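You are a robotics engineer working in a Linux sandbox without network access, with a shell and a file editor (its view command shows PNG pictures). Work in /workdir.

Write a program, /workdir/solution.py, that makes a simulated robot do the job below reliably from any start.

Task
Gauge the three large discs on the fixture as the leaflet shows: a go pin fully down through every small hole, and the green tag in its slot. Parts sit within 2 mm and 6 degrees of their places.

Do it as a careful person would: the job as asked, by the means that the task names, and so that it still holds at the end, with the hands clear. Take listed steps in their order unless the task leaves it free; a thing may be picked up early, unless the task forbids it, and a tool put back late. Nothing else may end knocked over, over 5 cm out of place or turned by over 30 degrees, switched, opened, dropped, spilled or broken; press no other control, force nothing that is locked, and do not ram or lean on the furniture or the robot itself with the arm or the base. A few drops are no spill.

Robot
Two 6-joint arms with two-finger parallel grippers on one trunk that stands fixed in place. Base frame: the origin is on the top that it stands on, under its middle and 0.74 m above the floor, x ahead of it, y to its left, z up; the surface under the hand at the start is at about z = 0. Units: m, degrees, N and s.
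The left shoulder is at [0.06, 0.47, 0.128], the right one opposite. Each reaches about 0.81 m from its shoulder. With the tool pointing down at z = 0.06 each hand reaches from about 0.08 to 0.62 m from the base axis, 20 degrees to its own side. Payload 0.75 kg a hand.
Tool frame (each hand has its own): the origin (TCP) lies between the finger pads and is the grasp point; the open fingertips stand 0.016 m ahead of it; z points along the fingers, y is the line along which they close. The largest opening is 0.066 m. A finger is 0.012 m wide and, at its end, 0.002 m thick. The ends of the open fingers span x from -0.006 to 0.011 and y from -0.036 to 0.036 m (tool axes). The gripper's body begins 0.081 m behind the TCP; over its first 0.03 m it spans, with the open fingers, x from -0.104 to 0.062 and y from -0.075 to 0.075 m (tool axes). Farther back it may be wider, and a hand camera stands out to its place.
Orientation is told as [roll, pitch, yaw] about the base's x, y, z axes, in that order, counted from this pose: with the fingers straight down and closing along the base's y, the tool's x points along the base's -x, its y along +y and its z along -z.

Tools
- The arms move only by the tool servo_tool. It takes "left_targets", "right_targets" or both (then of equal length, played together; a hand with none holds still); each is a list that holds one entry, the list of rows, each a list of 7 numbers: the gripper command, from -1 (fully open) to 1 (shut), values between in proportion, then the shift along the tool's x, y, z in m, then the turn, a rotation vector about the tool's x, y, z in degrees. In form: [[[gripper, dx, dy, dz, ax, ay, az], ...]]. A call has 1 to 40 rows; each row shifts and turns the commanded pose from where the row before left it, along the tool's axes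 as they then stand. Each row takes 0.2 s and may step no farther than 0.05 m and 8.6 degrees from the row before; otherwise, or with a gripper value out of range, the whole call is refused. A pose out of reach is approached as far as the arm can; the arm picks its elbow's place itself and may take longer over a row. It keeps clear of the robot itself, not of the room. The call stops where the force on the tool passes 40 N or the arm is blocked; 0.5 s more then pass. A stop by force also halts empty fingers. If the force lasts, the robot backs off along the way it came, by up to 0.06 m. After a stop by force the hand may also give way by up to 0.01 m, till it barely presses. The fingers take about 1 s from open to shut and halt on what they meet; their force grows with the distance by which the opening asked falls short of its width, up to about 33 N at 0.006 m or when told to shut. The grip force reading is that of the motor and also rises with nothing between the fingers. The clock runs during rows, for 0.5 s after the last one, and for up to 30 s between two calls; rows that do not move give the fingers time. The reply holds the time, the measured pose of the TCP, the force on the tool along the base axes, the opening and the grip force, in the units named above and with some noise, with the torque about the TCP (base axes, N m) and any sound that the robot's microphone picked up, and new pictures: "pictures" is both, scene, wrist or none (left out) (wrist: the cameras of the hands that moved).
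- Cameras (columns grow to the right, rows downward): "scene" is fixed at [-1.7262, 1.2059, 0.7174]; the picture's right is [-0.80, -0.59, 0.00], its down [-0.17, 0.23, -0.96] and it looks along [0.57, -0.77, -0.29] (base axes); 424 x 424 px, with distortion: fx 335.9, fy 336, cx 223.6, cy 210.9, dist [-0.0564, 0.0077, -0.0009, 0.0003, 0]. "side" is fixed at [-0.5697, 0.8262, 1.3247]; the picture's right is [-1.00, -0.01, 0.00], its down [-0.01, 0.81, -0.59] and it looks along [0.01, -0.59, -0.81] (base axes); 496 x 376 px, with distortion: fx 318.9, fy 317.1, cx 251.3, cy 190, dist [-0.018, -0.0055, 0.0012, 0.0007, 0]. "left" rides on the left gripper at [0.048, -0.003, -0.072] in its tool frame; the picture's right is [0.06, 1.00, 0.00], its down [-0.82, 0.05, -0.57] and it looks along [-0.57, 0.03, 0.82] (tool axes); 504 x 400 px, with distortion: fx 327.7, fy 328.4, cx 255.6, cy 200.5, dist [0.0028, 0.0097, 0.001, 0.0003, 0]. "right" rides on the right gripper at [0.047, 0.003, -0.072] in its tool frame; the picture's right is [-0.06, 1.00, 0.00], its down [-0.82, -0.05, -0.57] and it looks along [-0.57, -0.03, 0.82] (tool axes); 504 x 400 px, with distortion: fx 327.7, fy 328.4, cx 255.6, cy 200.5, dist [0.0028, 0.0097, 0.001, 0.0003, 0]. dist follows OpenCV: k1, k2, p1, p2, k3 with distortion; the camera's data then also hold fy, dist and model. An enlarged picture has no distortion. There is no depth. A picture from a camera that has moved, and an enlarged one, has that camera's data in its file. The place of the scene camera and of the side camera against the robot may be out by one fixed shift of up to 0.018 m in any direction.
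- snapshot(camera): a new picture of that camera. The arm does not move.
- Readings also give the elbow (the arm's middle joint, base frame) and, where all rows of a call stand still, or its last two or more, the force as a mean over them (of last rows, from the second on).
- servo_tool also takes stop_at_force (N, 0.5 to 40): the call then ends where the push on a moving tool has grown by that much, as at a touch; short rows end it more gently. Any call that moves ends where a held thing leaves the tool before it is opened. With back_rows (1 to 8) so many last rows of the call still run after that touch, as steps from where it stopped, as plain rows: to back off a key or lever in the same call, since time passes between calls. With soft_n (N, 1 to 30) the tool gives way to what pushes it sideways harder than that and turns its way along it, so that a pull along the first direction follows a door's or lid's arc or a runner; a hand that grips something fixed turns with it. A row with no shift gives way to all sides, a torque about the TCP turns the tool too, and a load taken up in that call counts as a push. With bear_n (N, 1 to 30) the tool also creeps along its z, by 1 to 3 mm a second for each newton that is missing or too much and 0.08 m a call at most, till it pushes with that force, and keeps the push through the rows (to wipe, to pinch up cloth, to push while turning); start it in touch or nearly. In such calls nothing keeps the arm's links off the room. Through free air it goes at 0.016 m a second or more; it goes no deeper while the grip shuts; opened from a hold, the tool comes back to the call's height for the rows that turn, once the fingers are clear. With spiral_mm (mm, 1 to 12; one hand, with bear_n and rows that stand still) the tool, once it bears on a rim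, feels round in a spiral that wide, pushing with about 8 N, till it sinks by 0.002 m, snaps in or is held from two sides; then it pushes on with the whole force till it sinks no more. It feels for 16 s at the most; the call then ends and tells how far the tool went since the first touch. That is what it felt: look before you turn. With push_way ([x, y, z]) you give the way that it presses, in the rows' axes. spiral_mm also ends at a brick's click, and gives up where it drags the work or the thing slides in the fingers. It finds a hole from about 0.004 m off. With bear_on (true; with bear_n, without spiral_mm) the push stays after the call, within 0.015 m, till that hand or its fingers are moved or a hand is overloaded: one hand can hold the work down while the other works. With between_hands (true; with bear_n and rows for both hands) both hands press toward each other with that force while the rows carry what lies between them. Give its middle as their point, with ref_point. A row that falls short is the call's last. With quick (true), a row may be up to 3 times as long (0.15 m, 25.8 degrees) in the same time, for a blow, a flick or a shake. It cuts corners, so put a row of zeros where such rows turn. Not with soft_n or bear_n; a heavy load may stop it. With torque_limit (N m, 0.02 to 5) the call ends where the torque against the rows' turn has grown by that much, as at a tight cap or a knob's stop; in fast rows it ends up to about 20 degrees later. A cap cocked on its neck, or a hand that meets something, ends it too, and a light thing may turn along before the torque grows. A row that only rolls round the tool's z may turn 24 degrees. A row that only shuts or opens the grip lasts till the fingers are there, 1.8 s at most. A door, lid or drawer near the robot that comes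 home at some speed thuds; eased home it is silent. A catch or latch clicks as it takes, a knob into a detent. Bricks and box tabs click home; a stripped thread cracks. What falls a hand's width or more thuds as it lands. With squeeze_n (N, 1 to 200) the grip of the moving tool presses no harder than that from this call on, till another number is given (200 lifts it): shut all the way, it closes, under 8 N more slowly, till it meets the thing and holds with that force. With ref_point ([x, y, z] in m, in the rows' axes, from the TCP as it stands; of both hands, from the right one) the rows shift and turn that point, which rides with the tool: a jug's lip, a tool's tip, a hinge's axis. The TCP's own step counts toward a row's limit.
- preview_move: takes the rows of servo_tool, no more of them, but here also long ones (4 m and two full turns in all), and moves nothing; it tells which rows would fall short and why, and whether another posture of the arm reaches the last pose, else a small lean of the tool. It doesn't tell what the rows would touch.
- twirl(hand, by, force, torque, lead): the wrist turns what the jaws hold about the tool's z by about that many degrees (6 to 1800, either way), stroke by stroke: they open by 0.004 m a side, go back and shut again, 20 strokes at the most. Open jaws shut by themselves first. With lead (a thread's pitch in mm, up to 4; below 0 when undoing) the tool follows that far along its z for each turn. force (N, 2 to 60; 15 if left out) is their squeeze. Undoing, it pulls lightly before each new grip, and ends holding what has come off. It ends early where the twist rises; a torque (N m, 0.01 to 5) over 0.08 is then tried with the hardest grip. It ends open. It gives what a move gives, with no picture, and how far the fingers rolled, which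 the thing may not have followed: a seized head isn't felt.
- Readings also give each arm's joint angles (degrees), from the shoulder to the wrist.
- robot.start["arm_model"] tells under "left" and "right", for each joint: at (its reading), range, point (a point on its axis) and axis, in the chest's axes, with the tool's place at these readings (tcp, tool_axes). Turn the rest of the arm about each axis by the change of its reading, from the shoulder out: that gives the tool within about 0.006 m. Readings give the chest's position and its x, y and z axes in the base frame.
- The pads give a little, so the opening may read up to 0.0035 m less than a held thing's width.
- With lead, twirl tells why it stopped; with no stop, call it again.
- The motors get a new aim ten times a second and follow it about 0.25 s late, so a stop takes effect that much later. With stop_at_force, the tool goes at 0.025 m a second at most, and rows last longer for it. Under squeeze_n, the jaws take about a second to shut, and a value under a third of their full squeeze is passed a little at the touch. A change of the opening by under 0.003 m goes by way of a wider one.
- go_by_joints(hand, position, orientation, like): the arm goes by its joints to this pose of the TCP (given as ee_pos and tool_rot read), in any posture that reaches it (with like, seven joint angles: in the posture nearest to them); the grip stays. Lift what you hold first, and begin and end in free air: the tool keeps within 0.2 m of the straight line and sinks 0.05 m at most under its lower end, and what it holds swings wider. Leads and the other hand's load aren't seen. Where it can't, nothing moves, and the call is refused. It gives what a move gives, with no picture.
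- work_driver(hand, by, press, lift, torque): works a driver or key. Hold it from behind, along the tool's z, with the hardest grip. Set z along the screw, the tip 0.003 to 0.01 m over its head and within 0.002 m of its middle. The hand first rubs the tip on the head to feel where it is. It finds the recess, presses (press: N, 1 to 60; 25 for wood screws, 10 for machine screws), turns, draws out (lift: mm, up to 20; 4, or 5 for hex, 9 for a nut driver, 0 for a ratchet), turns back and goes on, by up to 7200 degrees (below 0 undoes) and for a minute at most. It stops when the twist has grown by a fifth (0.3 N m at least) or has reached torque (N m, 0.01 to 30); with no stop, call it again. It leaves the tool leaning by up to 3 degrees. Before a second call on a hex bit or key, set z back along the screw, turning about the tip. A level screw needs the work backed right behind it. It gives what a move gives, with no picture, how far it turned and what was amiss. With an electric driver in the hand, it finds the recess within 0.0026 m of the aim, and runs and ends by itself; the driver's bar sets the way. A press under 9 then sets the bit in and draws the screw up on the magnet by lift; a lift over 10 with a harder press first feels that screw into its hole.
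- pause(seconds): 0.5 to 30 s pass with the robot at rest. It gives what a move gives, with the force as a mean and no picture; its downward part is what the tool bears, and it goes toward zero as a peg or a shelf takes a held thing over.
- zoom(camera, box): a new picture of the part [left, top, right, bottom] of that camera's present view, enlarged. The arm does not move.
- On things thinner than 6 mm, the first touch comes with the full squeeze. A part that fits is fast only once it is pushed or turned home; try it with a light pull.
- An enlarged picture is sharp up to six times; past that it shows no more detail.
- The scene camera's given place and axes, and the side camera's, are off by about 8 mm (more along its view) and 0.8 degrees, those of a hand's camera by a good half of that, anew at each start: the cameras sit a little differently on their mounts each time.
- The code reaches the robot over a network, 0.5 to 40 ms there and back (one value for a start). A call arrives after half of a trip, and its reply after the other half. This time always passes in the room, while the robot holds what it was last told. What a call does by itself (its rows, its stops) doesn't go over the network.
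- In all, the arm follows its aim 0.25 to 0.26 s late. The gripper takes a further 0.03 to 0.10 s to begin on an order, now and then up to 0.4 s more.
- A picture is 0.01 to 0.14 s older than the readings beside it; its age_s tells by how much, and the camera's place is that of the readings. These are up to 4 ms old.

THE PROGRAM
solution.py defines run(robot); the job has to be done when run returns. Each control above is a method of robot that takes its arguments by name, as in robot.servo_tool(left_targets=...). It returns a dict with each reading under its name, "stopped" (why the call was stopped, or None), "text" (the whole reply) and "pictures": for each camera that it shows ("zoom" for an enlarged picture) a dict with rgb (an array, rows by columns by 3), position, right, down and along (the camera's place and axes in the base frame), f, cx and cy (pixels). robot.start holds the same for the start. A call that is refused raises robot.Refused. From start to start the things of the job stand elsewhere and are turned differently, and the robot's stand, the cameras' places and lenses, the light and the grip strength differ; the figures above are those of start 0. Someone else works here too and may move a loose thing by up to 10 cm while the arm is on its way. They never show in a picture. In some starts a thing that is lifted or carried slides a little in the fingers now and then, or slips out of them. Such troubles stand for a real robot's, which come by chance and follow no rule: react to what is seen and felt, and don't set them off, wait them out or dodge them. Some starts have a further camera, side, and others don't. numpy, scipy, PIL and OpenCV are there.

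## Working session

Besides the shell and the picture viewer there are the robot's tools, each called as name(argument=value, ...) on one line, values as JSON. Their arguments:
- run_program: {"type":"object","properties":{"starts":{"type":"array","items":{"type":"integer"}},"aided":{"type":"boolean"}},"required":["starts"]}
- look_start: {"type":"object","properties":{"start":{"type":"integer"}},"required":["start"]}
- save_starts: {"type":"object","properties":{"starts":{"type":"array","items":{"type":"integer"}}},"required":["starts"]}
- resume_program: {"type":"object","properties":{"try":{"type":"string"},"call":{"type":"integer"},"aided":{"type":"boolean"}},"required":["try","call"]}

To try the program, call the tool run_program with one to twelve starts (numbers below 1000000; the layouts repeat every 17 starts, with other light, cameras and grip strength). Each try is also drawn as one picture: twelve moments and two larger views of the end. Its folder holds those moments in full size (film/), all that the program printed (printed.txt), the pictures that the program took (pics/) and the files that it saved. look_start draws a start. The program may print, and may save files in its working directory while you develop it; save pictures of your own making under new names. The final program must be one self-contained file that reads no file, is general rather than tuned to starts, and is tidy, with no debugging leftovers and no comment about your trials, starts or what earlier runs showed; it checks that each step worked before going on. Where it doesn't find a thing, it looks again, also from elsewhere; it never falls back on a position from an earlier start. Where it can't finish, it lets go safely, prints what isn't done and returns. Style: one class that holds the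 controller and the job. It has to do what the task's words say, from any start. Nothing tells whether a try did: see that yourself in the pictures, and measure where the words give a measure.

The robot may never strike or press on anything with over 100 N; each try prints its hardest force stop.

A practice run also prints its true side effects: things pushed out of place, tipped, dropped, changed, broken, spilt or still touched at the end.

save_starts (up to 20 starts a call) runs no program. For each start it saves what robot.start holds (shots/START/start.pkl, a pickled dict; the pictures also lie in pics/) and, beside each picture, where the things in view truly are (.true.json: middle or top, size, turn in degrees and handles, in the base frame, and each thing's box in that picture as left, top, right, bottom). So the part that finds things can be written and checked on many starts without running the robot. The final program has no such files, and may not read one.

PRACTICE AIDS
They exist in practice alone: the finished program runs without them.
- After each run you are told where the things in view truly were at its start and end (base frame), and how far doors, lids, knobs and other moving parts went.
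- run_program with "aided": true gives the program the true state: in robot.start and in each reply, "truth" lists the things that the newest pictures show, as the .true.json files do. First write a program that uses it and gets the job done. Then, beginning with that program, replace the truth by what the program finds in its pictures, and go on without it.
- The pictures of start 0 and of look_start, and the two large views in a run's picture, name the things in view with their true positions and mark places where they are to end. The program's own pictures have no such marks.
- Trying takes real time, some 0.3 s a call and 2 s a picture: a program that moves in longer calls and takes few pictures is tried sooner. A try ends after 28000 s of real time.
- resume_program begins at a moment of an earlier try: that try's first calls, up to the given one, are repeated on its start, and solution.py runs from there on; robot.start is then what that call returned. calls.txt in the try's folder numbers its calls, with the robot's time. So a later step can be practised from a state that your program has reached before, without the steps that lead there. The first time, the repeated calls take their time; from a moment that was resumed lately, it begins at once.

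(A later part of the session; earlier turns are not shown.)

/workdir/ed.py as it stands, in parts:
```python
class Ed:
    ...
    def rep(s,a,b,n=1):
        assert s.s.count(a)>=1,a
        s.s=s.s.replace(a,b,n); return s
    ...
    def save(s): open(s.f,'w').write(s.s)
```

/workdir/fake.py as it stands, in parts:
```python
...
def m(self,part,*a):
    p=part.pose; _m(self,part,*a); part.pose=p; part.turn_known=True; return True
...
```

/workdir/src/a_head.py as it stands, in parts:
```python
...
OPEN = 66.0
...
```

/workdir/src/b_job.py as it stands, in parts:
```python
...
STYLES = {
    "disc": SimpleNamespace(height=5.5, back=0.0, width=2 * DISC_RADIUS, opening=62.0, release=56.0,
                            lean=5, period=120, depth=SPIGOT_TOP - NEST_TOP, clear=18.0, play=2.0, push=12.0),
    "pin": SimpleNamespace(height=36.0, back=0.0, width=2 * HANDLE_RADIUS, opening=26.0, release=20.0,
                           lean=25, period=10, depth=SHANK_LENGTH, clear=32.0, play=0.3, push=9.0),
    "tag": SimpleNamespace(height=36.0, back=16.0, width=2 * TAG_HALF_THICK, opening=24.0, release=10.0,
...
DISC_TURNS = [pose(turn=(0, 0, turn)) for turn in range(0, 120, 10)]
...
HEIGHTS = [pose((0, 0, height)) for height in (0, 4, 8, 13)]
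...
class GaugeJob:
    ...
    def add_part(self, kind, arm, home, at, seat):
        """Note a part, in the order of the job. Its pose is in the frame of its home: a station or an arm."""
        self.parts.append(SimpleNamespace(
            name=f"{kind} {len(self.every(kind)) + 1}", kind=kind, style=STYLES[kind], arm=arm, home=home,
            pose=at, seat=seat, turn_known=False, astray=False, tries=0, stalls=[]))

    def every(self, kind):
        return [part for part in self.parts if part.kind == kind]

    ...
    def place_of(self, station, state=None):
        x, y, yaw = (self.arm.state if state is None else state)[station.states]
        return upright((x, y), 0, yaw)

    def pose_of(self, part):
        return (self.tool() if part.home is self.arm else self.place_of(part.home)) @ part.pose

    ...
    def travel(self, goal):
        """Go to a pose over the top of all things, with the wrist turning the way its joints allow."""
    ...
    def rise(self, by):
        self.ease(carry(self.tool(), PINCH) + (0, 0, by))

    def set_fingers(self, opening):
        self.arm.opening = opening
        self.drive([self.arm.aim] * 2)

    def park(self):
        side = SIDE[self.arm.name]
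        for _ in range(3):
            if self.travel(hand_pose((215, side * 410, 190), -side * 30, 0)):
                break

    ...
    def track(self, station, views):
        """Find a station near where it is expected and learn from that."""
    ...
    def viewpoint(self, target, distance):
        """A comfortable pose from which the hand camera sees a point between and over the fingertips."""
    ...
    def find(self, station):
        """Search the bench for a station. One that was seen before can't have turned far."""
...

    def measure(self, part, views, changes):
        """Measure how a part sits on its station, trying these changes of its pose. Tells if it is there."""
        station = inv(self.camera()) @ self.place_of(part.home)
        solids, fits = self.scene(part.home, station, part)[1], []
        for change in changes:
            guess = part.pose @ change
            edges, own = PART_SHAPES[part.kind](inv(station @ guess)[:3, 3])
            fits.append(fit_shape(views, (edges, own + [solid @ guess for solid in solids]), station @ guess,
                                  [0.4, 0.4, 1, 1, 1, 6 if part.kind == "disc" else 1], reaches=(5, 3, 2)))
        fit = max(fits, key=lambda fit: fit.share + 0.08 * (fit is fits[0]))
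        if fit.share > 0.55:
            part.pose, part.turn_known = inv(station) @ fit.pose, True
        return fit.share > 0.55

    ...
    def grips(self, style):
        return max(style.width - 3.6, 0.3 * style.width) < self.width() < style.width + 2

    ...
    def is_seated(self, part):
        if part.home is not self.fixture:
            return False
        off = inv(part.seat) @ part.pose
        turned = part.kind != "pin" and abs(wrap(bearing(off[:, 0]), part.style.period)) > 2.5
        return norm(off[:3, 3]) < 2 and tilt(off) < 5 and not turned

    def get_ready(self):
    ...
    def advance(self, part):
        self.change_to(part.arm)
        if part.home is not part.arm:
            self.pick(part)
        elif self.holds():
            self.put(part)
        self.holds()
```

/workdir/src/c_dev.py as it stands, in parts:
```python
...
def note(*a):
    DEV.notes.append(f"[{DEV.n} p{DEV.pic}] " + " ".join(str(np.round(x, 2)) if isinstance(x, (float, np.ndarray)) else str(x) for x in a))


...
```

```bash
cd /workdir && sed -n 421,900p src/b_job.py
```

```text
                tool = source @ grip
                askew = wrap(bearing(tool[:, 1]) - 90 - bearing(tool[:3, 3] - self.arm.shoulder))
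                if abs(askew) > 100:
                    continue
                if placing is None or part.kind != "pin":
                    placing = self.best_turn(part, inv(grip), solids)[0]
                options.append((2 * self.strain(tool) + crowding(carry(tool, hand), solids) + placing
                                + (askew / 130) ** 2 + ((lean - style.lean) / 30) ** 2, grip))
        return cheapest(options)

    def grips(self, style):
        return max(style.width - 3.6, 0.3 * style.width) < self.width() < style.width + 2

    def holds(self):
        """Tell by the opening whether the part is still in the fingers; if not, note it as lost."""
        part = self.arm.held
        if part and not self.grips(part.style):
            part.pose, part.home, self.arm.held = self.pose_of(part), None, None
        return self.arm.held is not None

    def sight(self, part):
        """Look at a part that is to be picked. Tells whether all is as expected."""
        views = self.views()
        if not self.track(part.home, views):
            self.find(part.home)
            return False
        if part.kind == "disc" and not part.turn_known:
            self.measure(part, views, DISC_TURNS)
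            return False
        return True

    def pick(self, part):
        arm, style, grip = self.arm, part.style, self.plan_grip(part)[1]

        def goal(height=0.0):
            return raised(self.pose_of(part) @ grip, height)

        arm.opening = OPEN
        if not (self.travel(self.stand_off(goal(30), self.pose_of(part)[:3, 3], 35)) and self.sight(part)):
            return
        arm.opening = style.opening
        if not (self.move(goal(65), goal(style.clear)) and self.settle(goal(style.clear), (2.5, 4, 1.5))
                and self.sight(part) and self.settle(goal(style.clear), (2.5, 4, 1.5))):
            return
        if self.ease(carry(goal(), PINCH)) < 3:
            self.set_fingers(0)
            if self.grips(style):
                self.track(part.home, self.views())
                # The pads centre the part and square it up; only its place between them is free.
                off = twist(pose(-PINCH) @ inv(self.tool()) @ goal() @ pose(PINCH))
                part.pose = arm.gripped = pose(PINCH + off[:3] * (1, 0, 1), (0, off[4], 0)) @ inv(grip @ pose(PINCH))
                part.home, part.stalls, arm.held = arm, [], part
                self.rise(13)
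                return
            self.set_fingers(style.opening)
        self.rise(style.clear)

    def hover(self, seat):
        """Look at the held part and its seat, and bring the one just over the other."""
        part = self.arm.held
        views = self.views(self.pose_of(part)[:3, 3])
        if not self.fit_held(views):
            return False
        if not self.track(self.fixture, views):
            self.find(self.fixture)
            return False
        goal = raised(self.place_of(self.fixture) @ seat @ inv(part.pose), part.style.depth + 4.5)
        height = self.tool()[2, 3] - goal[2, 3]
        if height > 10 and not self.move(raised(goal, height), raised(goal, 10), goal):
            return False
        return self.settle(goal, (1.5, 2, 1) if height > 10 else (0.6, 1.5, 0.8), part.pose[:3, 3])

    def insert(self, part, seat):
        """Bring the held part into its seat. Tells whether it went all the way down."""
        arm, style = self.arm, part.style
        aside = pose((*(min(0.12 * len(part.stalls), 0.7) * towards(137 * len(part.stalls))), 0)) @ seat
        mouth = raised(self.place_of(self.fixture) @ seat, style.depth)
        if (self.travel(self.stand_off(mouth @ inv(part.pose), mouth[:3, 3], 42))
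                and self.hover(aside) and self.hover(aside)):
            self.ease(carry(self.place_of(self.fixture), aside[:3, 3]), part.pose[:3, 3], 3.0, style.push)
        height = self.pose_of(part)[2, 3] - mouth[2, 3]
        if height < 2.5 - style.depth:
            return True
        if self.bearing_force() > 7:
            if part.stalls and abs(height - part.stalls[-1]) < 1.2 and 1.5 < abs(height) < 12:
                # Twice stopped at the same wrong height: it sits that much higher or lower in the fingers.
                part.pose = arm.gripped = part.pose @ pose((0, 0, -height))
            part.stalls.append(height)
        self.rise(max(-height, 0) + 6)
        return False

    def put(self, part):
        style, seat = part.style, self.best_turn(part, part.pose, self.obstacles(part))[1]
        if not self.insert(part, seat):
            return
        target = carry(self.place_of(self.fixture), seat[:3, 3])
        self.set_fingers(style.release)
        part.home, part.pose, self.arm.held = self.fixture, seat, None
        self.rise(style.clear - 6)
        self.arm.opening = OPEN
        aside = self.tool() @ pose((0, 40 if part.kind == "tag" else 0, 0))
        self.move(raised(self.tool(), 10), raised(self.tool(), 25), self.stand_off(aside, target, 25))
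        views = self.views(target if part.kind == "disc" else None)
        self.track(self.fixture, views)
        self.measure(part, views, DISC_TURNS if part.kind == "disc" else HEIGHTS)

    def is_seated(self, part):
        if part.home is not self.fixture:
            return False
        off = inv(part.seat) @ part.pose
        turned = part.kind != "pin" and abs(wrap(bearing(off[:, 0]), part.style.period)) > 2.5
        return norm(off[:3, 3]) < 2 and tilt(off) < 5 and not turned

    def get_ready(self):
        left, right = self.arms
        for self.arm in self.arms:
            self.park()
            self.fit_mount()
        for arm, station in ((right, self.fixture), (right, self.rack), (left, self.fixture), (left, self.stand)):
            self.change_to(arm)
            self.find(station)
        rack = self.place_of(self.rack)
        holes = sorted(RACK_HOLES, key=lambda xy: norm(carry(rack, (*xy, 0)) - right.shoulder))
        for pin, xy in zip(self.every("pin"), holes):
            pin.pose = upright(xy, RACK_FLOOR)

    def advance(self, part):
        self.change_to(part.arm)
        if part.home is not part.arm:
            self.pick(part)
        elif self.holds():
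            self.put(part)
        self.holds()
```

```bash
cd /workdir && cat src/c_dev.py src/e1.py mk.sh mkresume.py fake.py ed.py off.py nt.sh show.py; ls; ls my | head -50
```

```text
# ======== development wrapper (not part of the final program)
import copy, os, pickle, sys, traceback
np.set_printoptions(suppress=True, linewidth=220, precision=2)
DEV = SimpleNamespace(log=[], notes=[], n=0, job=None, looks=[], fits=[], pic=0, all=[])


def note(*a):
    DEV.notes.append(f"[{DEV.n} p{DEV.pic}] " + " ".join(str(np.round(x, 2)) if isinstance(x, (float, np.ndarray)) else str(x) for x in a))


class Recorder:
    def __init__(s, robot):
        s.robot, s.start, s.Refused = robot, robot.start, robot.Refused
        DEV.log.append({k: v for k, v in robot.start.items() if k != "pictures"})

    def __getattr__(s, name):
        def call(**k):
            r = getattr(s.robot, name)(**k)
            DEV.n += 1
            d = dict(r); d["call"] = (name, k); d["pictures"] = {}
            for c, p in (r.get("pictures") or {}).items():
                DEV.pic += 1
                p["id"] = DEV.pic
                d["pictures"][c] = {a: b for a, b in p.items() if a != "rgb"}
            f = sys._getframe(1); st = []
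            while f and f.f_code.co_name != "run":
                st.append(f.f_code.co_name); f = f.f_back
            d["stack"] = st[::-1]
            if DEV.job: d["aims"] = {a.name: a.aim for a in DEV.job.arms}
            DEV.log.append(d)
            if r.get("stopped"): note("STOPPED", st[::-1], r["stopped"])
            for line in r.get("text", "").splitlines():
                if "sound" in line or "heard" in line or "out of reach" in line: note("TEXT", st[::-1][1:], line[:250])
            return r
        return call


_make_view, _fit_shape = make_view, fit_shape


def make_view(p):
    v = _make_view(p); v.id = p.get("id"); return v


def fit_shape(views, shape, *a, **k):
    r = _fit_shape(views, shape, *a, **k); r.views, r.shape = views, shape; DEV.last = r; DEV.all.append(r); del DEV.all[:-400]; return r


def keep(tag, fit):
    e = np.vstack(fit.shape[0]); e = e[unhidden(e[:, :3], inv(fit.pose)[:3, 3], fit.shape[1])]
    for v in fit.views:
        DEV.fits.append((v.id, tag, visible_edges(v, e, fit.pose)[1].astype(np.float32)))


def spy(name):
    def deco(after):
        old = getattr(GaugeJob, name, None)
        if old:
            def spied(self, *a, **k):
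                return after(self, lambda: old(self, *a, **k), *a, **k)
            setattr(GaugeJob, name, spied)
    return deco


@spy("views")
def _(self, go, *a, **k):
    v = go()
    DEV.looks.append(dict(ids=[x.id for x in v], arm=self.arm.name, call=DEV.n, free=[cv2.imencode(".png", x.free)[1] for x in v],
                          job=copy.deepcopy({k: x for k, x in self.__dict__.items() if k not in ("robot", "reading")}),
                          reading={k: x for k, x in self.reading.items() if k != "pictures"}))
    return v


@spy("learn")
def _(self, go, station, fit, pivot):
    a = twist(inv(fit.pose @ pivot) @ inv(self.camera()) @ self.place_of(station) @ pivot)
    r = go(); keep(station.name, fit)
    note("  see", self.arm.name, station.name, fit.count, float(fit.share), "innov", a.round(1), "at", self.arm.state[station.states].round(1))
    return r


@spy("track")
def _(self, go, station, *a, **k):
    r = go()
    if not r: note("  TRACK FAILED", station.name, DEV.last.count, float(DEV.last.share)); keep("failed", DEV.last)
    return r


@spy("fit_held")
def _(self, go, *a, **k):
    arm = self.arm; part = arm.held; a = arm.gripped; DEV.all = []; r = go(); slid = arm.gripped is not a; P = pose(PINCH)
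    f = next((f for f in DEV.all if np.allclose(arm.mount @ f.pose, part.pose)), DEV.all[1]); keep("held", f)
    note("  held", part.kind, "SLID" if slid else "", "" if r else "FAILED", len(DEV.all) // 2, "null", DEV.all[1].count, DEV.all[1].misses, float(DEV.all[1].surprise), "best", f.count, f.misses, float(f.surprise),
         "moved", twist(inv(P) @ part.pose @ inv(a) @ P).round(1), "foot", part.pose[:3, 3].round(1), "w", self.width())
    return r


@spy("measure")
def _(self, go, part, *a, **k):
    DEV.all = []; r = go(); f = max(DEV.all, key=lambda f: f.share); keep("part", f)
    note("  measure", part.name, r, f.count, np.array([x.share for x in DEV.all][:4]), float(f.share), twist(inv(part.seat) @ part.pose if part.home is self.fixture else part.pose).round(1)); return r


@spy("ease")
def _(self, go, goal, point=PINCH, *a, **k):
    n = len(DEV.log); first = self.reading; r = go(); keep_ = self.reading; out = []; key = self.arm.name + "_force"
    for d in [first] + DEV.log[n:]:
        if key in d:
            self.reading = d; out.append("(%.1f %.1f %.1f F%.0f)" % (*(carry(self.tool(), point) - goal), d[key][2]))
    self.reading = keep_; note("  ease", " ".join(out)); return r


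@spy("advance")
def _(self, go, part, *a, **k):
    note("=====", part.name, "from", part.home and part.home.name, "t", self.reading["time"]); return go()


@spy("find")
def _(self, go, station, *a, **k):
    note("FIND", station.name); return go()


@spy("settle")
def _(self, go, goal, within, point=PINCH, *a, **k):
    n = DEV.n; e0 = carry(self.tool(), point) - carry(goal, point); r = go(); t = self.tool()
    note("  settle", r, DEV.n - n, "from", e0.round(1), "to", (carry(t, point) - carry(goal, point)).round(1), twist(t @ inv(goal))[3:].round(1), "trim", self.arm.trim)
    return r


@spy("set_fingers")
def _(self, go, opening, *a, **k):
    r = go(); note("  fingers", opening, self.width(), self.reading[self.arm.name + "_gripper_force"]); return r


@spy("plan_grip")
def _(self, go, part, *a, **k):
    c, g = r = go()
    if g is not None:
        t = self.pose_of(part) @ g
        note("PLAN", part.kind, "cost", float(c), "lean", float(np.degrees(np.arctan2(-g[2, 0], -g[2, 2]))), "heading", float(bearing(t[:, 1]) - 90), "q", inverse(self.arm, t).round(), "strain", float(self.strain(t)),
             "gap", float(gaps(carry(t, hand_points(part.style.opening)), self.obstacles(part)).min()))
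    return r


def run(robot):
    DEV.job = job = GaugeJob(Recorder(robot))
    try:
        experiment(job)
    except Exception:
        note(traceback.format_exc()); print(traceback.format_exc()[-600:])
    finally:
        open("notes.txt", "w").write("\n".join(DEV.notes) + "\n")
        pickle.dump(dict(log=DEV.log, looks=DEV.looks, fits=DEV.fits), open("log.pkl", "wb"))
        print("calls", DEV.n, "pictures", DEV.pic, "time", job.reading["time"])


def experiment(self):
    self.get_ready()
    while True:
        part = next((p for p in self.parts if not self.is_seated(p) and p.tries < 7 and p.home is not None), None)
        if part is None: break
        part.tries += 1
        self.advance(part)
        if part.home is None:
            note("LOST", part.name); print("LOST", part.name, part.pose[:3, 3], self.reading["time"])
            self.set_fingers(OPEN)
            self.travel(self.viewpoint(np.r_[self.tool()[:2, 3], 0], 280)); self.views()
    self.park()
    print("tries", [p.tries for p in self.parts], "not done", [p.name for p in self.parts if not self.is_seated(p)])
#!/bin/sh
cat src/a_head.py src/b_job.py src/c_dev.py src/$1.py > solution.py && python3 -m py_compile solution.py
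"""mkresume.py RUN CALL EXPERIMENT: solution.py that goes on from that call with the job's state of then"""
import sys, pickle, base64, subprocess
run,n,e=sys.argv[1],int(sys.argv[2]),sys.argv[3]
D=pickle.load(open(f'runs/{run}/log.pkl','rb'))
look=[l for l in D['looks'] if l['call']<=n][-1]; J=look['job']; print('state of call',look['call'])
for a in J['arms']: a.aim=D['log'][n]['aims'][a.name]
subprocess.run(['./mk.sh',e],check=True)
open('solution.py','a').write(f"\n\nimport base64\n_e = experiment\ndef experiment(self):\n    self.__dict__.update(pickle.loads(base64.b64decode({base64.b64encode(pickle.dumps(J))!r})))\n    _e(self)\n")
# smoke test with a robot that follows its rows exactly and shows one fixed picture
import pickle, os, numpy as np
src=open('solution.py').read(); os.makedirs('/tmp/fk',exist_ok=True)
s=pickle.load(open('shots/5/start.pkl','rb')); os.chdir('/tmp/fk'); exec(src)
class R:
    start=s; Refused=KeyError
    def __init__(r): r.t={h:read_pose(s,h) for h in HANDS}; r.last=dict(s,pictures={})
    def servo_tool(r,**k):
        o=dict(r.last)
        for h in HANDS:
            for row in k.get(h+'_targets',[[]])[0]:
                assert norm(row[1:4])<=.05 and norm(row[4:])<=8.6,row
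                r.t[h]=r.t[h]@pose(np.array(row[1:4])*1000,row[4:])
            o[h+'_ee_pos']=r.t[h][:3,3]/1000; o[h+'_tool_rot']=Rotation.from_matrix(r.t[h][:3,:3]*(-1,1,-1)).as_euler('xyz',True)
        r.last=o; return o
    def snapshot(r,camera): return dict(pictures={camera:dict(s['pictures'][camera])})
    def zoom(r,camera,box): return dict(pictures={'zoom':dict(s['pictures'][camera])})
def find(self,st):
    self.travel(self.viewpoint(np.r_[SEARCH_POINTS[st.name][0], 15.0], 310)); print(st.name,self.tool()[:3,3],180-tilt(self.tool()),inverse(self.arm,self.tool()))
    for a in self.arms: a.state[st.states]={'fixture':(108,-10,0),'stand':(60,285,23),'rack':(89,-273,-26)}[st.name]
GaugeJob.find=find
GaugeJob.grips=lambda *a:True
_m=GaugeJob.measure
def m(self,part,*a):
    p=part.pose; _m(self,part,*a); part.pose=p; part.turn_known=True; return True
GaugeJob.measure=m
_t=GaugeJob.track; GaugeJob.track=lambda *a:_t(*a) or True
run(R()); os.system('grep PLAN notes.txt')
class Ed:
    def __init__(s,f): s.f='/workdir/'+f; s.s=open(s.f).read()
    def rep(s,a,b,n=1):
        assert s.s.count(a)>=1,a
        s.s=s.s.replace(a,b,n); return s
    def between(s,a,b,new):
        i=s.s.index(a); j=s.s.index(b,i) if b else len(s.s)
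        s.s=s.s[:i]+new+s.s[j:]; return s
    def save(s): open(s.f,'w').write(s.s)
"""replay looks of a run offline"""
import glob,pickle,sys,time,copy,numpy as np,cv2
exec(open('src/a_head.py').read()); exec(open('src/b_job.py').read())
from show import files
np.set_printoptions(suppress=True,linewidth=200,precision=2)
def looks(run,want=lambda J,l:True):
    d='runs/'+run if not run.startswith('runs') else run; D=pickle.load(open(d+'/log.pkl','rb')); F=files(d)
    P={p['id']:p for r in D['log'] for p in r.get('pictures',{}).values()}
    for l in D['looks']:
        J=GaugeJob.__new__(GaugeJob); J.__dict__.update(l['job']); J.reading=l['reading']
        for p in J.parts: p.style=STYLES[p.kind]
        if not want(J,l): continue
        V=[]
        for i,f in zip(l['ids'],l['free']):
            v=make_view(dict(P[i],rgb=cv2.imread(F[i])[...,::-1])); v.free=cv2.imdecode(f,0); v.id=i; V.append(v)
        yield J,V,l
def draw(v,shape,at,k=2,im=None,col=(255,0,255)):
    if im is None: im=cv2.resize(v.rgb[...,::-1].clip(0,255).astype(np.uint8),None,fx=k,fy=k,interpolation=cv2.INTER_CUBIC)
    e=np.vstack(shape[0]); e=e[unhidden(e[:,:3],inv(at)[:3,3],shape[1])]
    for u in visible_edges(v,e,at)[1]: cv2.circle(im,(int(round(((u[0]+.5)*k-.5)*16)),int(round(((u[1]+.5)*k-.5)*16))),14,col,-1,cv2.LINE_AA,4)
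    return im
#!/bin/sh
# nt.sh RUN from to [grep -v pattern]
awk -v a=$2 -v b=$3 '{n=substr($1,2)+0; if (n>=a && n<=b) print}' runs/$1/notes.txt | sed -E "s/ +/ /g; s/\[ /[/g; s/ trim .*//; s/ sd \[[^]]*\]//; s/'(experiment|spied|_|<lambda>|advance|glide|drive)',? ?//g" | grep -vE "${4:-zzzz}" | cut -c1-${W:-200}
"""show.py RUN cols scale id id ... : pictures of a run with the fitted edges (negative id: bare)"""
import sys, glob, pickle, cv2, numpy as np
from types import SimpleNamespace
from mont import mont
def folder(run): return sorted(glob.glob(f'runs/{run}') or glob.glob(f'runs/{run}*'))[0]
def files(d): return [None]+sorted((f for f in glob.glob(d+'/pics/*.png') if '/000_' not in f),key=lambda f:int(f.split('/')[-1].split('_')[0]))
if __name__=='__main__':
    d=folder(sys.argv[1]); F=files(d); D=pickle.load(open(d+'/log.pkl','rb')); k=float(sys.argv[3]); ims=[]; names=[]
    for a in sys.argv[4:]:
        for i in (range(int(a.split(':')[0]),int(a.split(':')[1])+1) if ':' in a else [int(a)]):
            im=cv2.resize(cv2.imread(F[abs(i)]),None,fx=k,fy=k,interpolation=cv2.INTER_CUBIC)
            for j,tag,U in D['fits']:
                if j==i:
                    for u in U: cv2.circle(im,(int(round(((u[0]+.5)*k-.5)*16)),int(round(((u[1]+.5)*k-.5)*16))),12,{'held':(255,0,255),'part':(0,255,255),'failed':(255,255,0)}.get(tag,(0,0,255)),-1,cv2.LINE_AA,4)
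            ims.append(im); names.append(str(abs(i)))
    cv2.imwrite('my/a.png',mont(ims,int(sys.argv[2]),(int(504*k),int(400*k)),names))
__pycache__
base.py
ed.py
fake.py
g1.py
g2.py
g3.py
g4.py
g4b.py
g5.py
g6.py
g7.py
geo.py
lag.py
mk.sh
mkresume.py
mont.py
my
nt.sh
off.py
pics
pl.py
runs
shots
show.py
sm.py
solution.py
src
start0
t1.py
t10.py
t2.py
t3.py
t4.py
t5.py
t6.py
t7.py
t8.py
t9.py
a.png
all_left.png
all_right.png
all_scene.png
all_side.png
b.png
kin.pkl
lay.pkl
layouts.pkl
```

View /workdir/start0/pics/000_left.png

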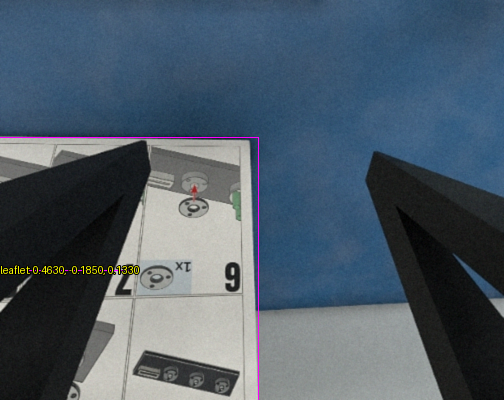

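```bash
cd /workdir && ls runs; ls runs/013_start12 runs/013_start3; cat sm.py; cat pl.py
```

```text
002_start5
003_start5
004_start5
005_start5
006_start5
006_start8
007_start1
008_start0
008_start16
008_start2
008_start4
009_start2
010_start4
011_start21
011_start23
011_start33
012_start38
012_start50
013_start10
013_start11
013_start12
013_start13
013_start14
013_start3
013_start7
013_start9
014_start12
015_start12
016_start13
017_start12
runs/013_start12:
calls.txt
film
film.png
log.pkl
notes.txt
pics
printed.txt
solution.py

runs/013_start3:
calls.txt
film
film.png
log.pkl
notes.txt
pics
printed.txt
solution.py
"""sm.py RUNGLOB: oddities and figures of runs"""
import sys,glob,re,numpy as np
for d in sorted(glob.glob('runs/'+sys.argv[1]+'*')):
    N=[re.sub(r' +',' ',l).replace('[ ','[') for l in open(d+'/notes.txt').read().splitlines()]; print('##',d); cur=''
    sh={k:[] for k in ('fixture','rack','stand','held','measure')}; land=0
    for l in N:
        if '=====' in l: cur=' '.join(l.split()[3:5])
        m=re.search(r'see \w+ (\w+) (\d+) ([\d.]+)',l)
        if m: sh[m.group(1)].append(float(m.group(3)))
        m=re.search(r'held \w+ (SLID )?\d+ ([\d.]+) ([\d.]+)',l)
        if m: sh['held'].append(max(float(m.group(2)),float(m.group(3))))
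        m=re.search(r'measure .*\] ([\d.]+) \[',l)
        if m: sh['measure'].append(float(m.group(1)))
        m=re.search(r'settle \w+ (\d+)',l)
        if m: land+=int(m.group(1))
        m=re.search(r'ease .* ([\d.]+) F(\d+)\)$',l); stall=m and float(m.group(1))>2.5
        if (cur and 'FIND' in l) or stall or re.search('FAIL|TEXT|STOP|False|SLID|LOST|Trace|SEARCH|LAY',l):
            print('  ',cur,re.sub(r"'(experiment|spied|_|<lambda>|advance|glide|drive|work|run)',? ?| trim.*",'',l)[:190])
    print('   shares',{k:(min(v),float(np.median(v).round(2))) for k,v in sh.items() if v},'landings',land)
"""plans of all layouts, offline"""
import pickle,sys,time,numpy as np
from multiprocessing import Pool
exec(open('src/a_head.py').read()); exec(open('src/b_job.py').read())
np.set_printoptions(suppress=True,linewidth=200,precision=2)
LAY=pickle.load(open('my/lay.pkl','rb')); S=pickle.load(open('shots/5/start.pkl','rb'))
def make(n):
    J=GaugeJob(SimpleNamespace(start=S))
    for a in J.arms:
        for st in J.stations: a.state[st.states]=LAY[n][st.name]
        p=S['pictures'][a.name]; t=pose(1000*np.array(p['position'])); t[:3,:3]=np.c_[p['right'],p['down'],p['along']]; a.mount=inv(read_pose(S,a.name))@t
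    rack=J.place_of(J.rack)
    holes=sorted(RACK_HOLES,key=lambda xy:norm(carry(rack,(*xy,0))-J.arms[1].shoulder))
    for pin,xy in zip(J.every('pin'),holes): pin.pose=upright(xy,RACK_FLOOR)
    return J
def one(n):
    J=make(n); out=[]
    for p in J.parts:
        J.arm=p.arm
        if p.kind in sys.argv[1]:
            if p.kind=='pin':
                first=p.pose; res=[]
                for o in J.every('pin'):
                    if o.home is J.rack:
                        o.pose,p.pose=p.pose,o.pose; res.append((J.plan_grip(p)[0],o)); o.pose,p.pose=p.pose,o.pose
                o=cheapest(res)[1]; o.pose,p.pose=p.pose,o.pose
            c,g=J.plan_grip(p); t=J.pose_of(p)@g; so=J.obstacles(p); seat=J.best_turn(p,inv(g),so)[1]; u=J.place_of(J.fixture)@seat@g
            out.append('%.1f L%d a%d s%.1f/%.1f g%.0f/%.0f'%(c,round(np.degrees(np.arctan2(-g[2,0],-g[2,2]))),wrap(bearing(t[:,1])-90-bearing(t[:3,3]-J.arm.shoulder)),J.strain(t),J.strain(raised(u,60)),gaps(carry(t,hand_points(p.style.opening)),so).min(),gaps(carry(u,hand_points(p.style.release)),so).min()))
        p.home,p.pose=J.fixture,p.seat
    return '%2d '%n+' | '.join(out[:int(sys.argv[2])])
if __name__=='__main__':
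    print('\n'.join(Pool(2).map(one,list(map(int,sys.argv[3:])) or range(17))))
```

View /workdir/runs/013_start12/film.png

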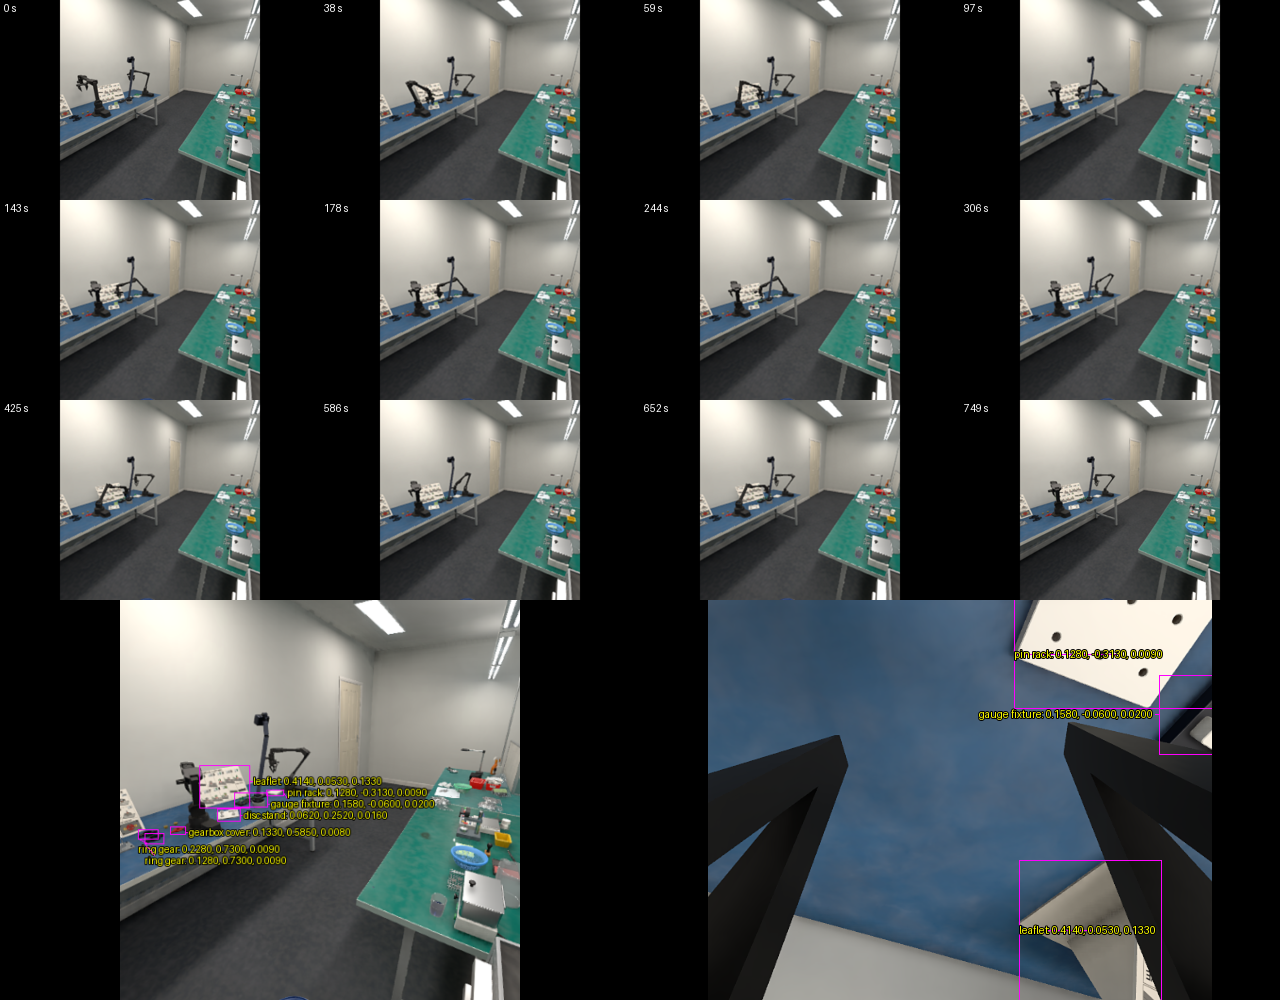

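```bash
cd /workdir && cat runs/013_start12/printed.txt | tail -30; W=170 ./nt.sh 013_start3 0 110
```

```text
tries [3, 2, 5, 2, 3, 2, 2, 2, 3, 6, 3, 2, 7] not done ['tag 1']
calls 597 pictures 167 time 749.4
[4 p2] FIND fixture
[6 p3] see right fixture 735 0.96 innov [2.7 16.7 2.6 4.8 -0.8 0.4] at [270. -14.8 2.4]
[6 p3] FIND rack
[8 p4] see right rack 419 0.91 innov [-0. 1.9 -1.1 0.5 0.1 0.1] at [334.2 -319.1 82.7]
[9 p4] FIND fixture
[11 p5] see left fixture 723 0.96 innov [-1.4 -2.9 2.1 -0.9 0.4 0. ] at [255.9 -10.6 -2.1]
[11 p5] FIND stand
[13 p6] see left stand 662 0.92 innov [0.1 -2.1 -1.1 -0.5 0.1 -0.2] at [215.9 273.2 4.5]
[13 p6] ===== disc 1 from stand t 25.0
[13 p6] PLAN disc cost 0.17 lean 5.0 heading -65.51 q [37. -10. 141. 3. 45. -31.] strain 0.02 gap 11.4
[15 p7] see left stand 497 0.95 innov [-1.6 -0.9 0.2 0.3 -0. -0.1] at [215.9 274.4 5. ]
[15 p7] measure disc 1 True 154 [0.62 0.69 0.69 0.98] 0.98 [40.2 39.8 23.1 0.7 -0. 38. ]
[15 p7] ===== disc 1 from stand t 30.0
[15 p7] PLAN disc cost 0.14 lean 5.0 heading -37.0 q [39. -10. 141. -1. 44. 2.] strain 0.02 gap 10.77
[17 p8] see left stand 453 0.95 innov [-0.2 0.2 0.8 0.1 -0.2 0.1] at [215.6 274.5 5.2]
[20 p8] settle True 2 from [2.6 -3.3 5.1] to [0.9 0.4 0.1] [-0.3 -0.4 0.1]
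[21 p9] see left stand 269 0.93 innov [-0. -0.1 -0. -0.1 0.1 -0.3] at [215.4 274.9 4.8]
[21 p9] settle True 0 from [0.9 0.3 0.1] to [0.9 0.3 0.1] [-0.2 -0.4 0.4]
[24 p9] ease (0.9 0.3 18.2 F3) (-0.6 0.2 11.0 F5) (-1.6 -0.0 3.2 F5) (-1.6 0.3 -1.3 F4)
[25 p9] fingers 0 42.9 32.7
[26 p10] see left stand 208 0.87 innov [-0.1 0.6 0.2 -0. -0.2 0.1] at [215.4 274.2 5. ]
[28 p10] ease (-0.0 0.0 -13.0 F6) (-0.6 1.0 -4.7 F-7) (-0.0 1.1 1.5 F-7)
[28 p10] ===== disc 1 from left t 47.0
[31 p12] held disc 270 0.96 0.96 moved [0. -0. -0.3 0.3 -0.7 0.1] foot [0.8 0. 10.6] w 42.9
[31 p12] see left fixture 596 0.94 innov [0.9 0.8 -1.5 -0. 0.3 -0.1] at [258.3 -9.9 -0.3]
[34 p12] settle True 2 from [0.5 2.7 3.1] to [0.5 0.9 1.3] [-0.1 0.1 0.2]
[36 p14] held disc 261 0.94 0.94 moved [0. -0. -0.3 0.3 -0.7 0.1] foot [0.8 0. 10.6] w 42.9
[36 p14] see left fixture 472 0.92 innov [-0.5 0.2 0.5 -0.3 -0. -0. ] at [258.4 -10. -0.4]
[38 p14] settle True 2 from [0.7 0.4 0.9] to [0.5 0.3 0.2] [-0. 0.1 0.1]
[40 p14] ease (0.5 0.3 13.1 F2) (-0.0 1.0 6.3 F4) (-0.1 0.2 0.5 F10)
[41 p14] fingers 56.0 55.8 0.0
[43 p14] ease (-0.0 -0.0 -12.0 F0) (-0.9 0.2 -4.1 F-6) (-0.2 -1.1 -0.0 F-5)
[46 p16] see left fixture 872 0.9 innov [0. 0. 0.5 0. -0.1 -0. ] at [258.4 -10.2 -0.4]
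[46 p16] measure disc 1 True 283 [0.9 0.85 0.68 0.68] 0.9 [-0. 0.2 0.4 -0.2 -0.4 -0. ]
[46 p16] ===== pin 1 from rack t 68.1
[47 p16] PLAN pin cost 0.49 lean 25.0 heading 62.72 q [13. -15. 148. 34. 36. -76.] strain 0.06 gap 7.18
[49 p17] see right rack 593 0.79 innov [-6.2 0.4 0.9 -1.1 -0.2 0.5] at [333.2 -324.4 80.9]
[52 p17] settle True 2 from [2.7 0.9 1.7] to [0.8 -1.3 0.3] [0.2 -0.1 0.3]
[53 p18] see right rack 420 0.84 innov [0.4 -0. -0.1 -0.1 0. 0. ] at [333.3 -324.1 80.9]
[53 p18] settle True 0 from [0.6 -1.7 0.2] to [0.6 -1.7 0.2] [0.2 -0. 0.3]
[57 p18] ease (0.6 -1.7 32.1 F2) (0.2 -0.5 23.8 F4) (0.3 1.0 16.5 F5) (-0.3 1.3 8.8 F5) (-0.9 1.5 0.6 F4)
[58 p18] fingers 0 10.6 33.0
[59 p19] see right rack 285 0.85 innov [0.4 -1.2 -0.5 -0.2 0. -0.2] at [332.4 -323.3 80.5]
[61 p19] ease (-0.0 -0.0 -13.0 F5) (0.5 -0.4 -3.9 F-8) (1.8 -0.7 0.9 F-7)
[61 p19] ===== pin 1 from right t 88.9
[64 p21] held pin 68 0.92 0.93 moved [-0.1 0.1 0.2 -0.3 -1.5 0.1] foot [17.7 -0.1 41.3] w 10.6
[64 p21] see right fixture 366 0.95 innov [0.5 1.1 0.4 -0.1 -0. -0.1] at [273.1 -16.8 -0.7]
[68 p21] settle True 3 from [2.8 -1.3 -4.5] to [-0.8 -0.7 0. ] [-0.2 -0.3 0.3]
[70 p23] held pin 64 0.86 0.87 moved [-0.2 0.1 0.3 -0.2 -1.1 0.1] foot [17.9 -0.2 41.2] w 10.6
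[70 p23] see right fixture 306 0.95 innov [0.1 0. 0.1 -0.1 -0.1 -0.1] at [273.2 -16.7 -0.7]
[74 p23] settle True 4 from [-0.8 -0.9 -0.1] to [-0.1 -0.8 -1.4] [-0.1 0.1 -0. ]
[78 p23] ease (-0.1 -0.8 21.1 F2) (0.4 0.5 18.1 F3) (-0.1 0.7 9.9 F3) (-0.1 0.7 1.5 F3) (-0.3 0.7 -0.0 F8)
[79 p23] fingers 20.0 20.5 0.2
[82 p23] ease (0.0 0.0 -26.0 F1) (2.5 2.4 -11.4 F-6) (1.6 0.5 -2.5 F-6) (1.1 0.1 0.5 F-6)
[84 p24] see right fixture 227 0.9 innov [-0.4 0.3 0.4 0.1 0. 0.2] at [273.2 -16.7 -0.7]
[84 p24] measure pin 1 True 51 [0.98 0.77 0.65 0.41] 0.98 [-0. 0.6 -0.7 -0.8 1. 110. ]
[84 p24] ===== pin 2 from rack t 118.8
[84 p24] PLAN pin cost 0.64 lean 30.0 heading -9.68 q [51. -10. 145. -45. 38. 95.] strain 0.04 gap 6.78
[86 p25] see right rack 482 0.82 innov [0.9 -0.6 0.1 -0.7 -0.1 0. ] at [334. -323.5 79.8]
[88 p25] settle True 1 from [-2.8 0.5 4.8] to [-0.3 2.7 2.8] [0.9 -0.4 -0.4]
[89 p26] see right rack 339 0.87 innov [-0.3 -0.3 -0.1 -0.1 0. 0.1] at [333.8 -323.1 79.8]
[89 p26] settle True 0 from [-0.2 2.4 3. ] to [-0.2 2.4 3. ] [1. -0.4 -0.4]
[94 p26] ease (-0.2 2.4 35.0 F2) (-1.0 1.1 28.2 F2) (-0.0 0.6 20.3 F5) (0.1 1.3 10.8 F4) (-0.2 -0.3 2.5 F4) (-0.0 -0.6 -1.3 F4)
[95 p26] fingers 0 10.6 32.9
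[96 p27] see right rack 225 0.89 innov [-0.1 0.1 -0. 0.2 -0.2 0.2] at [334.2 -323.1 80. ]
[98 p27] ease (-0.0 0.0 -13.0 F1) (0.4 -0.0 -3.1 F-8) (2.3 0.2 3.2 F-7)
[98 p27] ===== pin 2 from right t 136.2
[101 p29] held pin 72 0.9 0.9 moved [-0.1 -0.4 0.3 -0.2 -1.2 0.1] foot [18.4 -0.1 38.6] w 10.6
[101 p29] see right fixture 371 0.93 innov [-0.3 -0.2 -0.7 0.1 0.6 0.3] at [273.2 -16.9 -0.8]
[105 p29] settle True 3 from [4. -2.5 0.1] to [1. 0.1 0.8] [0. 0.2 -0.1]
[107 p31] held pin 77 0.96 0.95 moved [-0.2 -0.4 0.4 -0.3 -0.8 0.2] foot [18.5 -0. 38.6] w 10.6
[107 p31] see right fixture 276 0.75 innov [0.4 -0.1 0.5 0.2 -0.1 0.4] at [273.3 -16.8 -0.8]
[109 p31] settle True 2 from [0.9 -0.1 0.1] to [0.4 -0.6 -1.1] [0.1 0. 0.2]
```

```bash
cd /workdir && cp src/b_job.py src/b_job_v4.py && cp src/a_head.py src/a_head_v4.py && python3 - <<'E'
from ed import Ed
e=Ed('src/b_job.py')
e.rep('''        if part and not self.grips(part.style):
            part.pose, part.home, self.arm.held = self.pose_of(part), None, None
        return self.arm.held is not None
''','''        if part and not self.grips(part.style):
            self.lose(part)
        return self.arm.held is not None

    def lose(self, part):
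        part.pose, part.home, self.arm.held = self.pose_of(part), None, None

    def verify(self, part):
        """Measure a part on its station, from here or else from farther off; if it isn't there, note it as lost."""
        for distance in (0, 190, 260):
            target = self.pose_of(part)[:3, 3]
            if distance:
                self.travel(self.viewpoint(target, distance))
            views = self.views(target if distance or part.kind == "disc" else None)
            if self.track(part.home, views) and self.measure(part, views):
                return
        self.lose(part)
''')
e.rep('''    def measure(self, part, views, changes):
        """Measure how a part sits on its station, trying these changes of its pose. Tells if it is there."""''','''    def measure(self, part, views):
        """Measure how a disc is turned on its station, or how deep another part sits. Tells if it is there."""''')
e.rep("for change in changes:","for change in DISC_TURNS if part.kind == \"disc\" else HEIGHTS:")
e.rep("self.measure(part, views, DISC_TURNS)\n","self.measure(part, views)\n")
e.rep('''        views = self.views(target if part.kind == "disc" else None)
        self.track(self.fixture, views)
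        self.measure(part, views, DISC_TURNS if part.kind == "disc" else HEIGHTS)
''','''        self.verify(part)
''')
e.rep('''            self.set_fingers(style.opening)
        self.rise(style.clear)
''','''            self.set_fingers(style.opening)
        self.rise(style.clear)
        self.verify(part)
''')
e.rep('''            self.find(self.fixture)
            return False
        goal = raised''','''            self.find(self.fixture)
            return False
        before = self.parts[part.number - 1]
        if before.kind == "disc" and len(part.stalls) > 1:
            self.measure(before, views)
        goal = raised''')
e.rep('''name=f"{kind} {len(self.every(kind)) + 1}", kind=kind, style=STYLES[kind], arm=arm, home=home,
            pose=at,''','''name=f"{kind} {len(self.every(kind)) + 1}", number=len(self.parts), kind=kind, style=STYLES[kind],
            arm=arm, home=home, pose=at,''')
e.save()
open('src/e1.py','w').write('''

def experiment(self):
    self.get_ready()
    while True:
        part = next((p for p in self.parts if not self.is_seated(p) and p.tries < 14 and p.home is not None), None)
        if part is None: break
        part.tries += 1
        self.advance(part)
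        if part.home is None:
            note("LOST", part.name); print("LOST", part.name, part.pose[:3, 3], self.reading["time"])
            self.set_fingers(OPEN)
            src = self.place_of(self.rack if part.kind == "pin" else self.stand)[:3, 3]
            for k in (0, 0.5, 1):
                self.travel(self.viewpoint(np.r_[(k * src + (1 - k) * part.pose[:3, 3])[:2], 0], 280)); self.views()
    self.park()
    print("tries", [p.tries for p in self.parts], "not done", [p.name for p in self.parts if not self.is_seated(p)])
''')
e=Ed('sm.py')
e.rep('''m=re.search(r'held \\w+ (SLID )?\\d+ ([\\d.]+) ([\\d.]+)',l)
        if m: sh['held'].append(max(float(m.group(2)),float(m.group(3))))''','''m=re.search(r'held .* best (\\d+) (\\d+)',l)
        if m: sh['held'].append(round(int(m.group(1))/max(int(m.group(1))+int(m.group(2)),1),2))''')
e.save()
E
./mk.sh e1 && OMP_NUM_THREADS=1 timeout 500 python3 fake.py | cut -c1-200 | tail -18
```

```text
[96 p28] PLAN pin cost 1.14 lean 10.0 heading -266.0 q [ 97. -30. 155.  -1.  45.   3.] strain 0.15 gap 15.41
[126 p36] PLAN disc cost 1.15 lean -10.0 heading -137.0 q [112. -15. 147.  -5.  57. -22.] strain 0.07 gap 11.43
[128 p37] PLAN disc cost 1.15 lean -10.0 heading -137.0 q [112. -15. 147.  -5.  57. -22.] strain 0.07 gap 11.43
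[154 p46] PLAN pin cost 1.32 lean 35.0 heading -206.0 q [  38.  -10.  147.   35.   64. -138.] strain 0.14 gap 7.69
[183 p54] PLAN pin cost 1.02 lean 20.0 heading -246.0 q [ 67. -29. 156.  23.  41. -63.] strain 0.21 gap 11.03
[212 p62] PLAN pin cost 1.4 lean 30.0 heading 24.0 q [119. -14. 149. -38.  55. 120.] strain 0.07 gap 14.57
[242 p70] PLAN disc cost 0.53 lean 0.0 heading -47.0 q [ 94.  -9. 140.  -0.  49.  47.] strain 0.01 gap 12.0
[244 p71] PLAN disc cost 0.53 lean 0.0 heading -47.0 q [ 94.  -9. 140.  -0.  49.  47.] strain 0.01 gap 12.0
[270 p80] PLAN pin cost 0.59 lean 20.0 heading -246.0 q [ 55. -20. 150.  26.  42. -77.] strain 0.07 gap 14.93
[300 p88] PLAN pin cost 0.62 lean 20.0 heading -246.0 q [ 66. -20. 150.  24.  39. -65.] strain 0.07 gap 14.93
[330 p96] PLAN pin cost 0.58 lean 25.0 heading 44.0 q [105. -17. 149. -35.  40.  86.] strain 0.06 gap 14.71
[361 p104] PLAN tag cost 0.49 lean 15.0 heading -67.0 q [ 80. -32. 155.  -5.  42.  16.] strain 0.15 gap 17.72
fixture [ 169.68 -247.09  261.74] 10.003517129579564 [ 64.84 -14.26  99.48  -1.33 104.69  -7.68]
rack [  -4.12 -298.84  300.97] 19.997579330819775 [ 88.75 -35.69 109.78  20.38 102.69 101.71]
fixture [-29.53 213.01 299.16] 14.995482986944921 [ 98.29 -15.59  94.23  15.3  102.01  89.11]
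stand [-54.14 426.69 343.4 ] 25.001772257351945 [133.17 -53.02 108.88  16.04 103.79 147.24]
tries [3, 2, 2, 2, 3, 2, 2, 2, 3, 2, 2, 2, 2] not done []
calls 390 pictures 112 time 0.0
```

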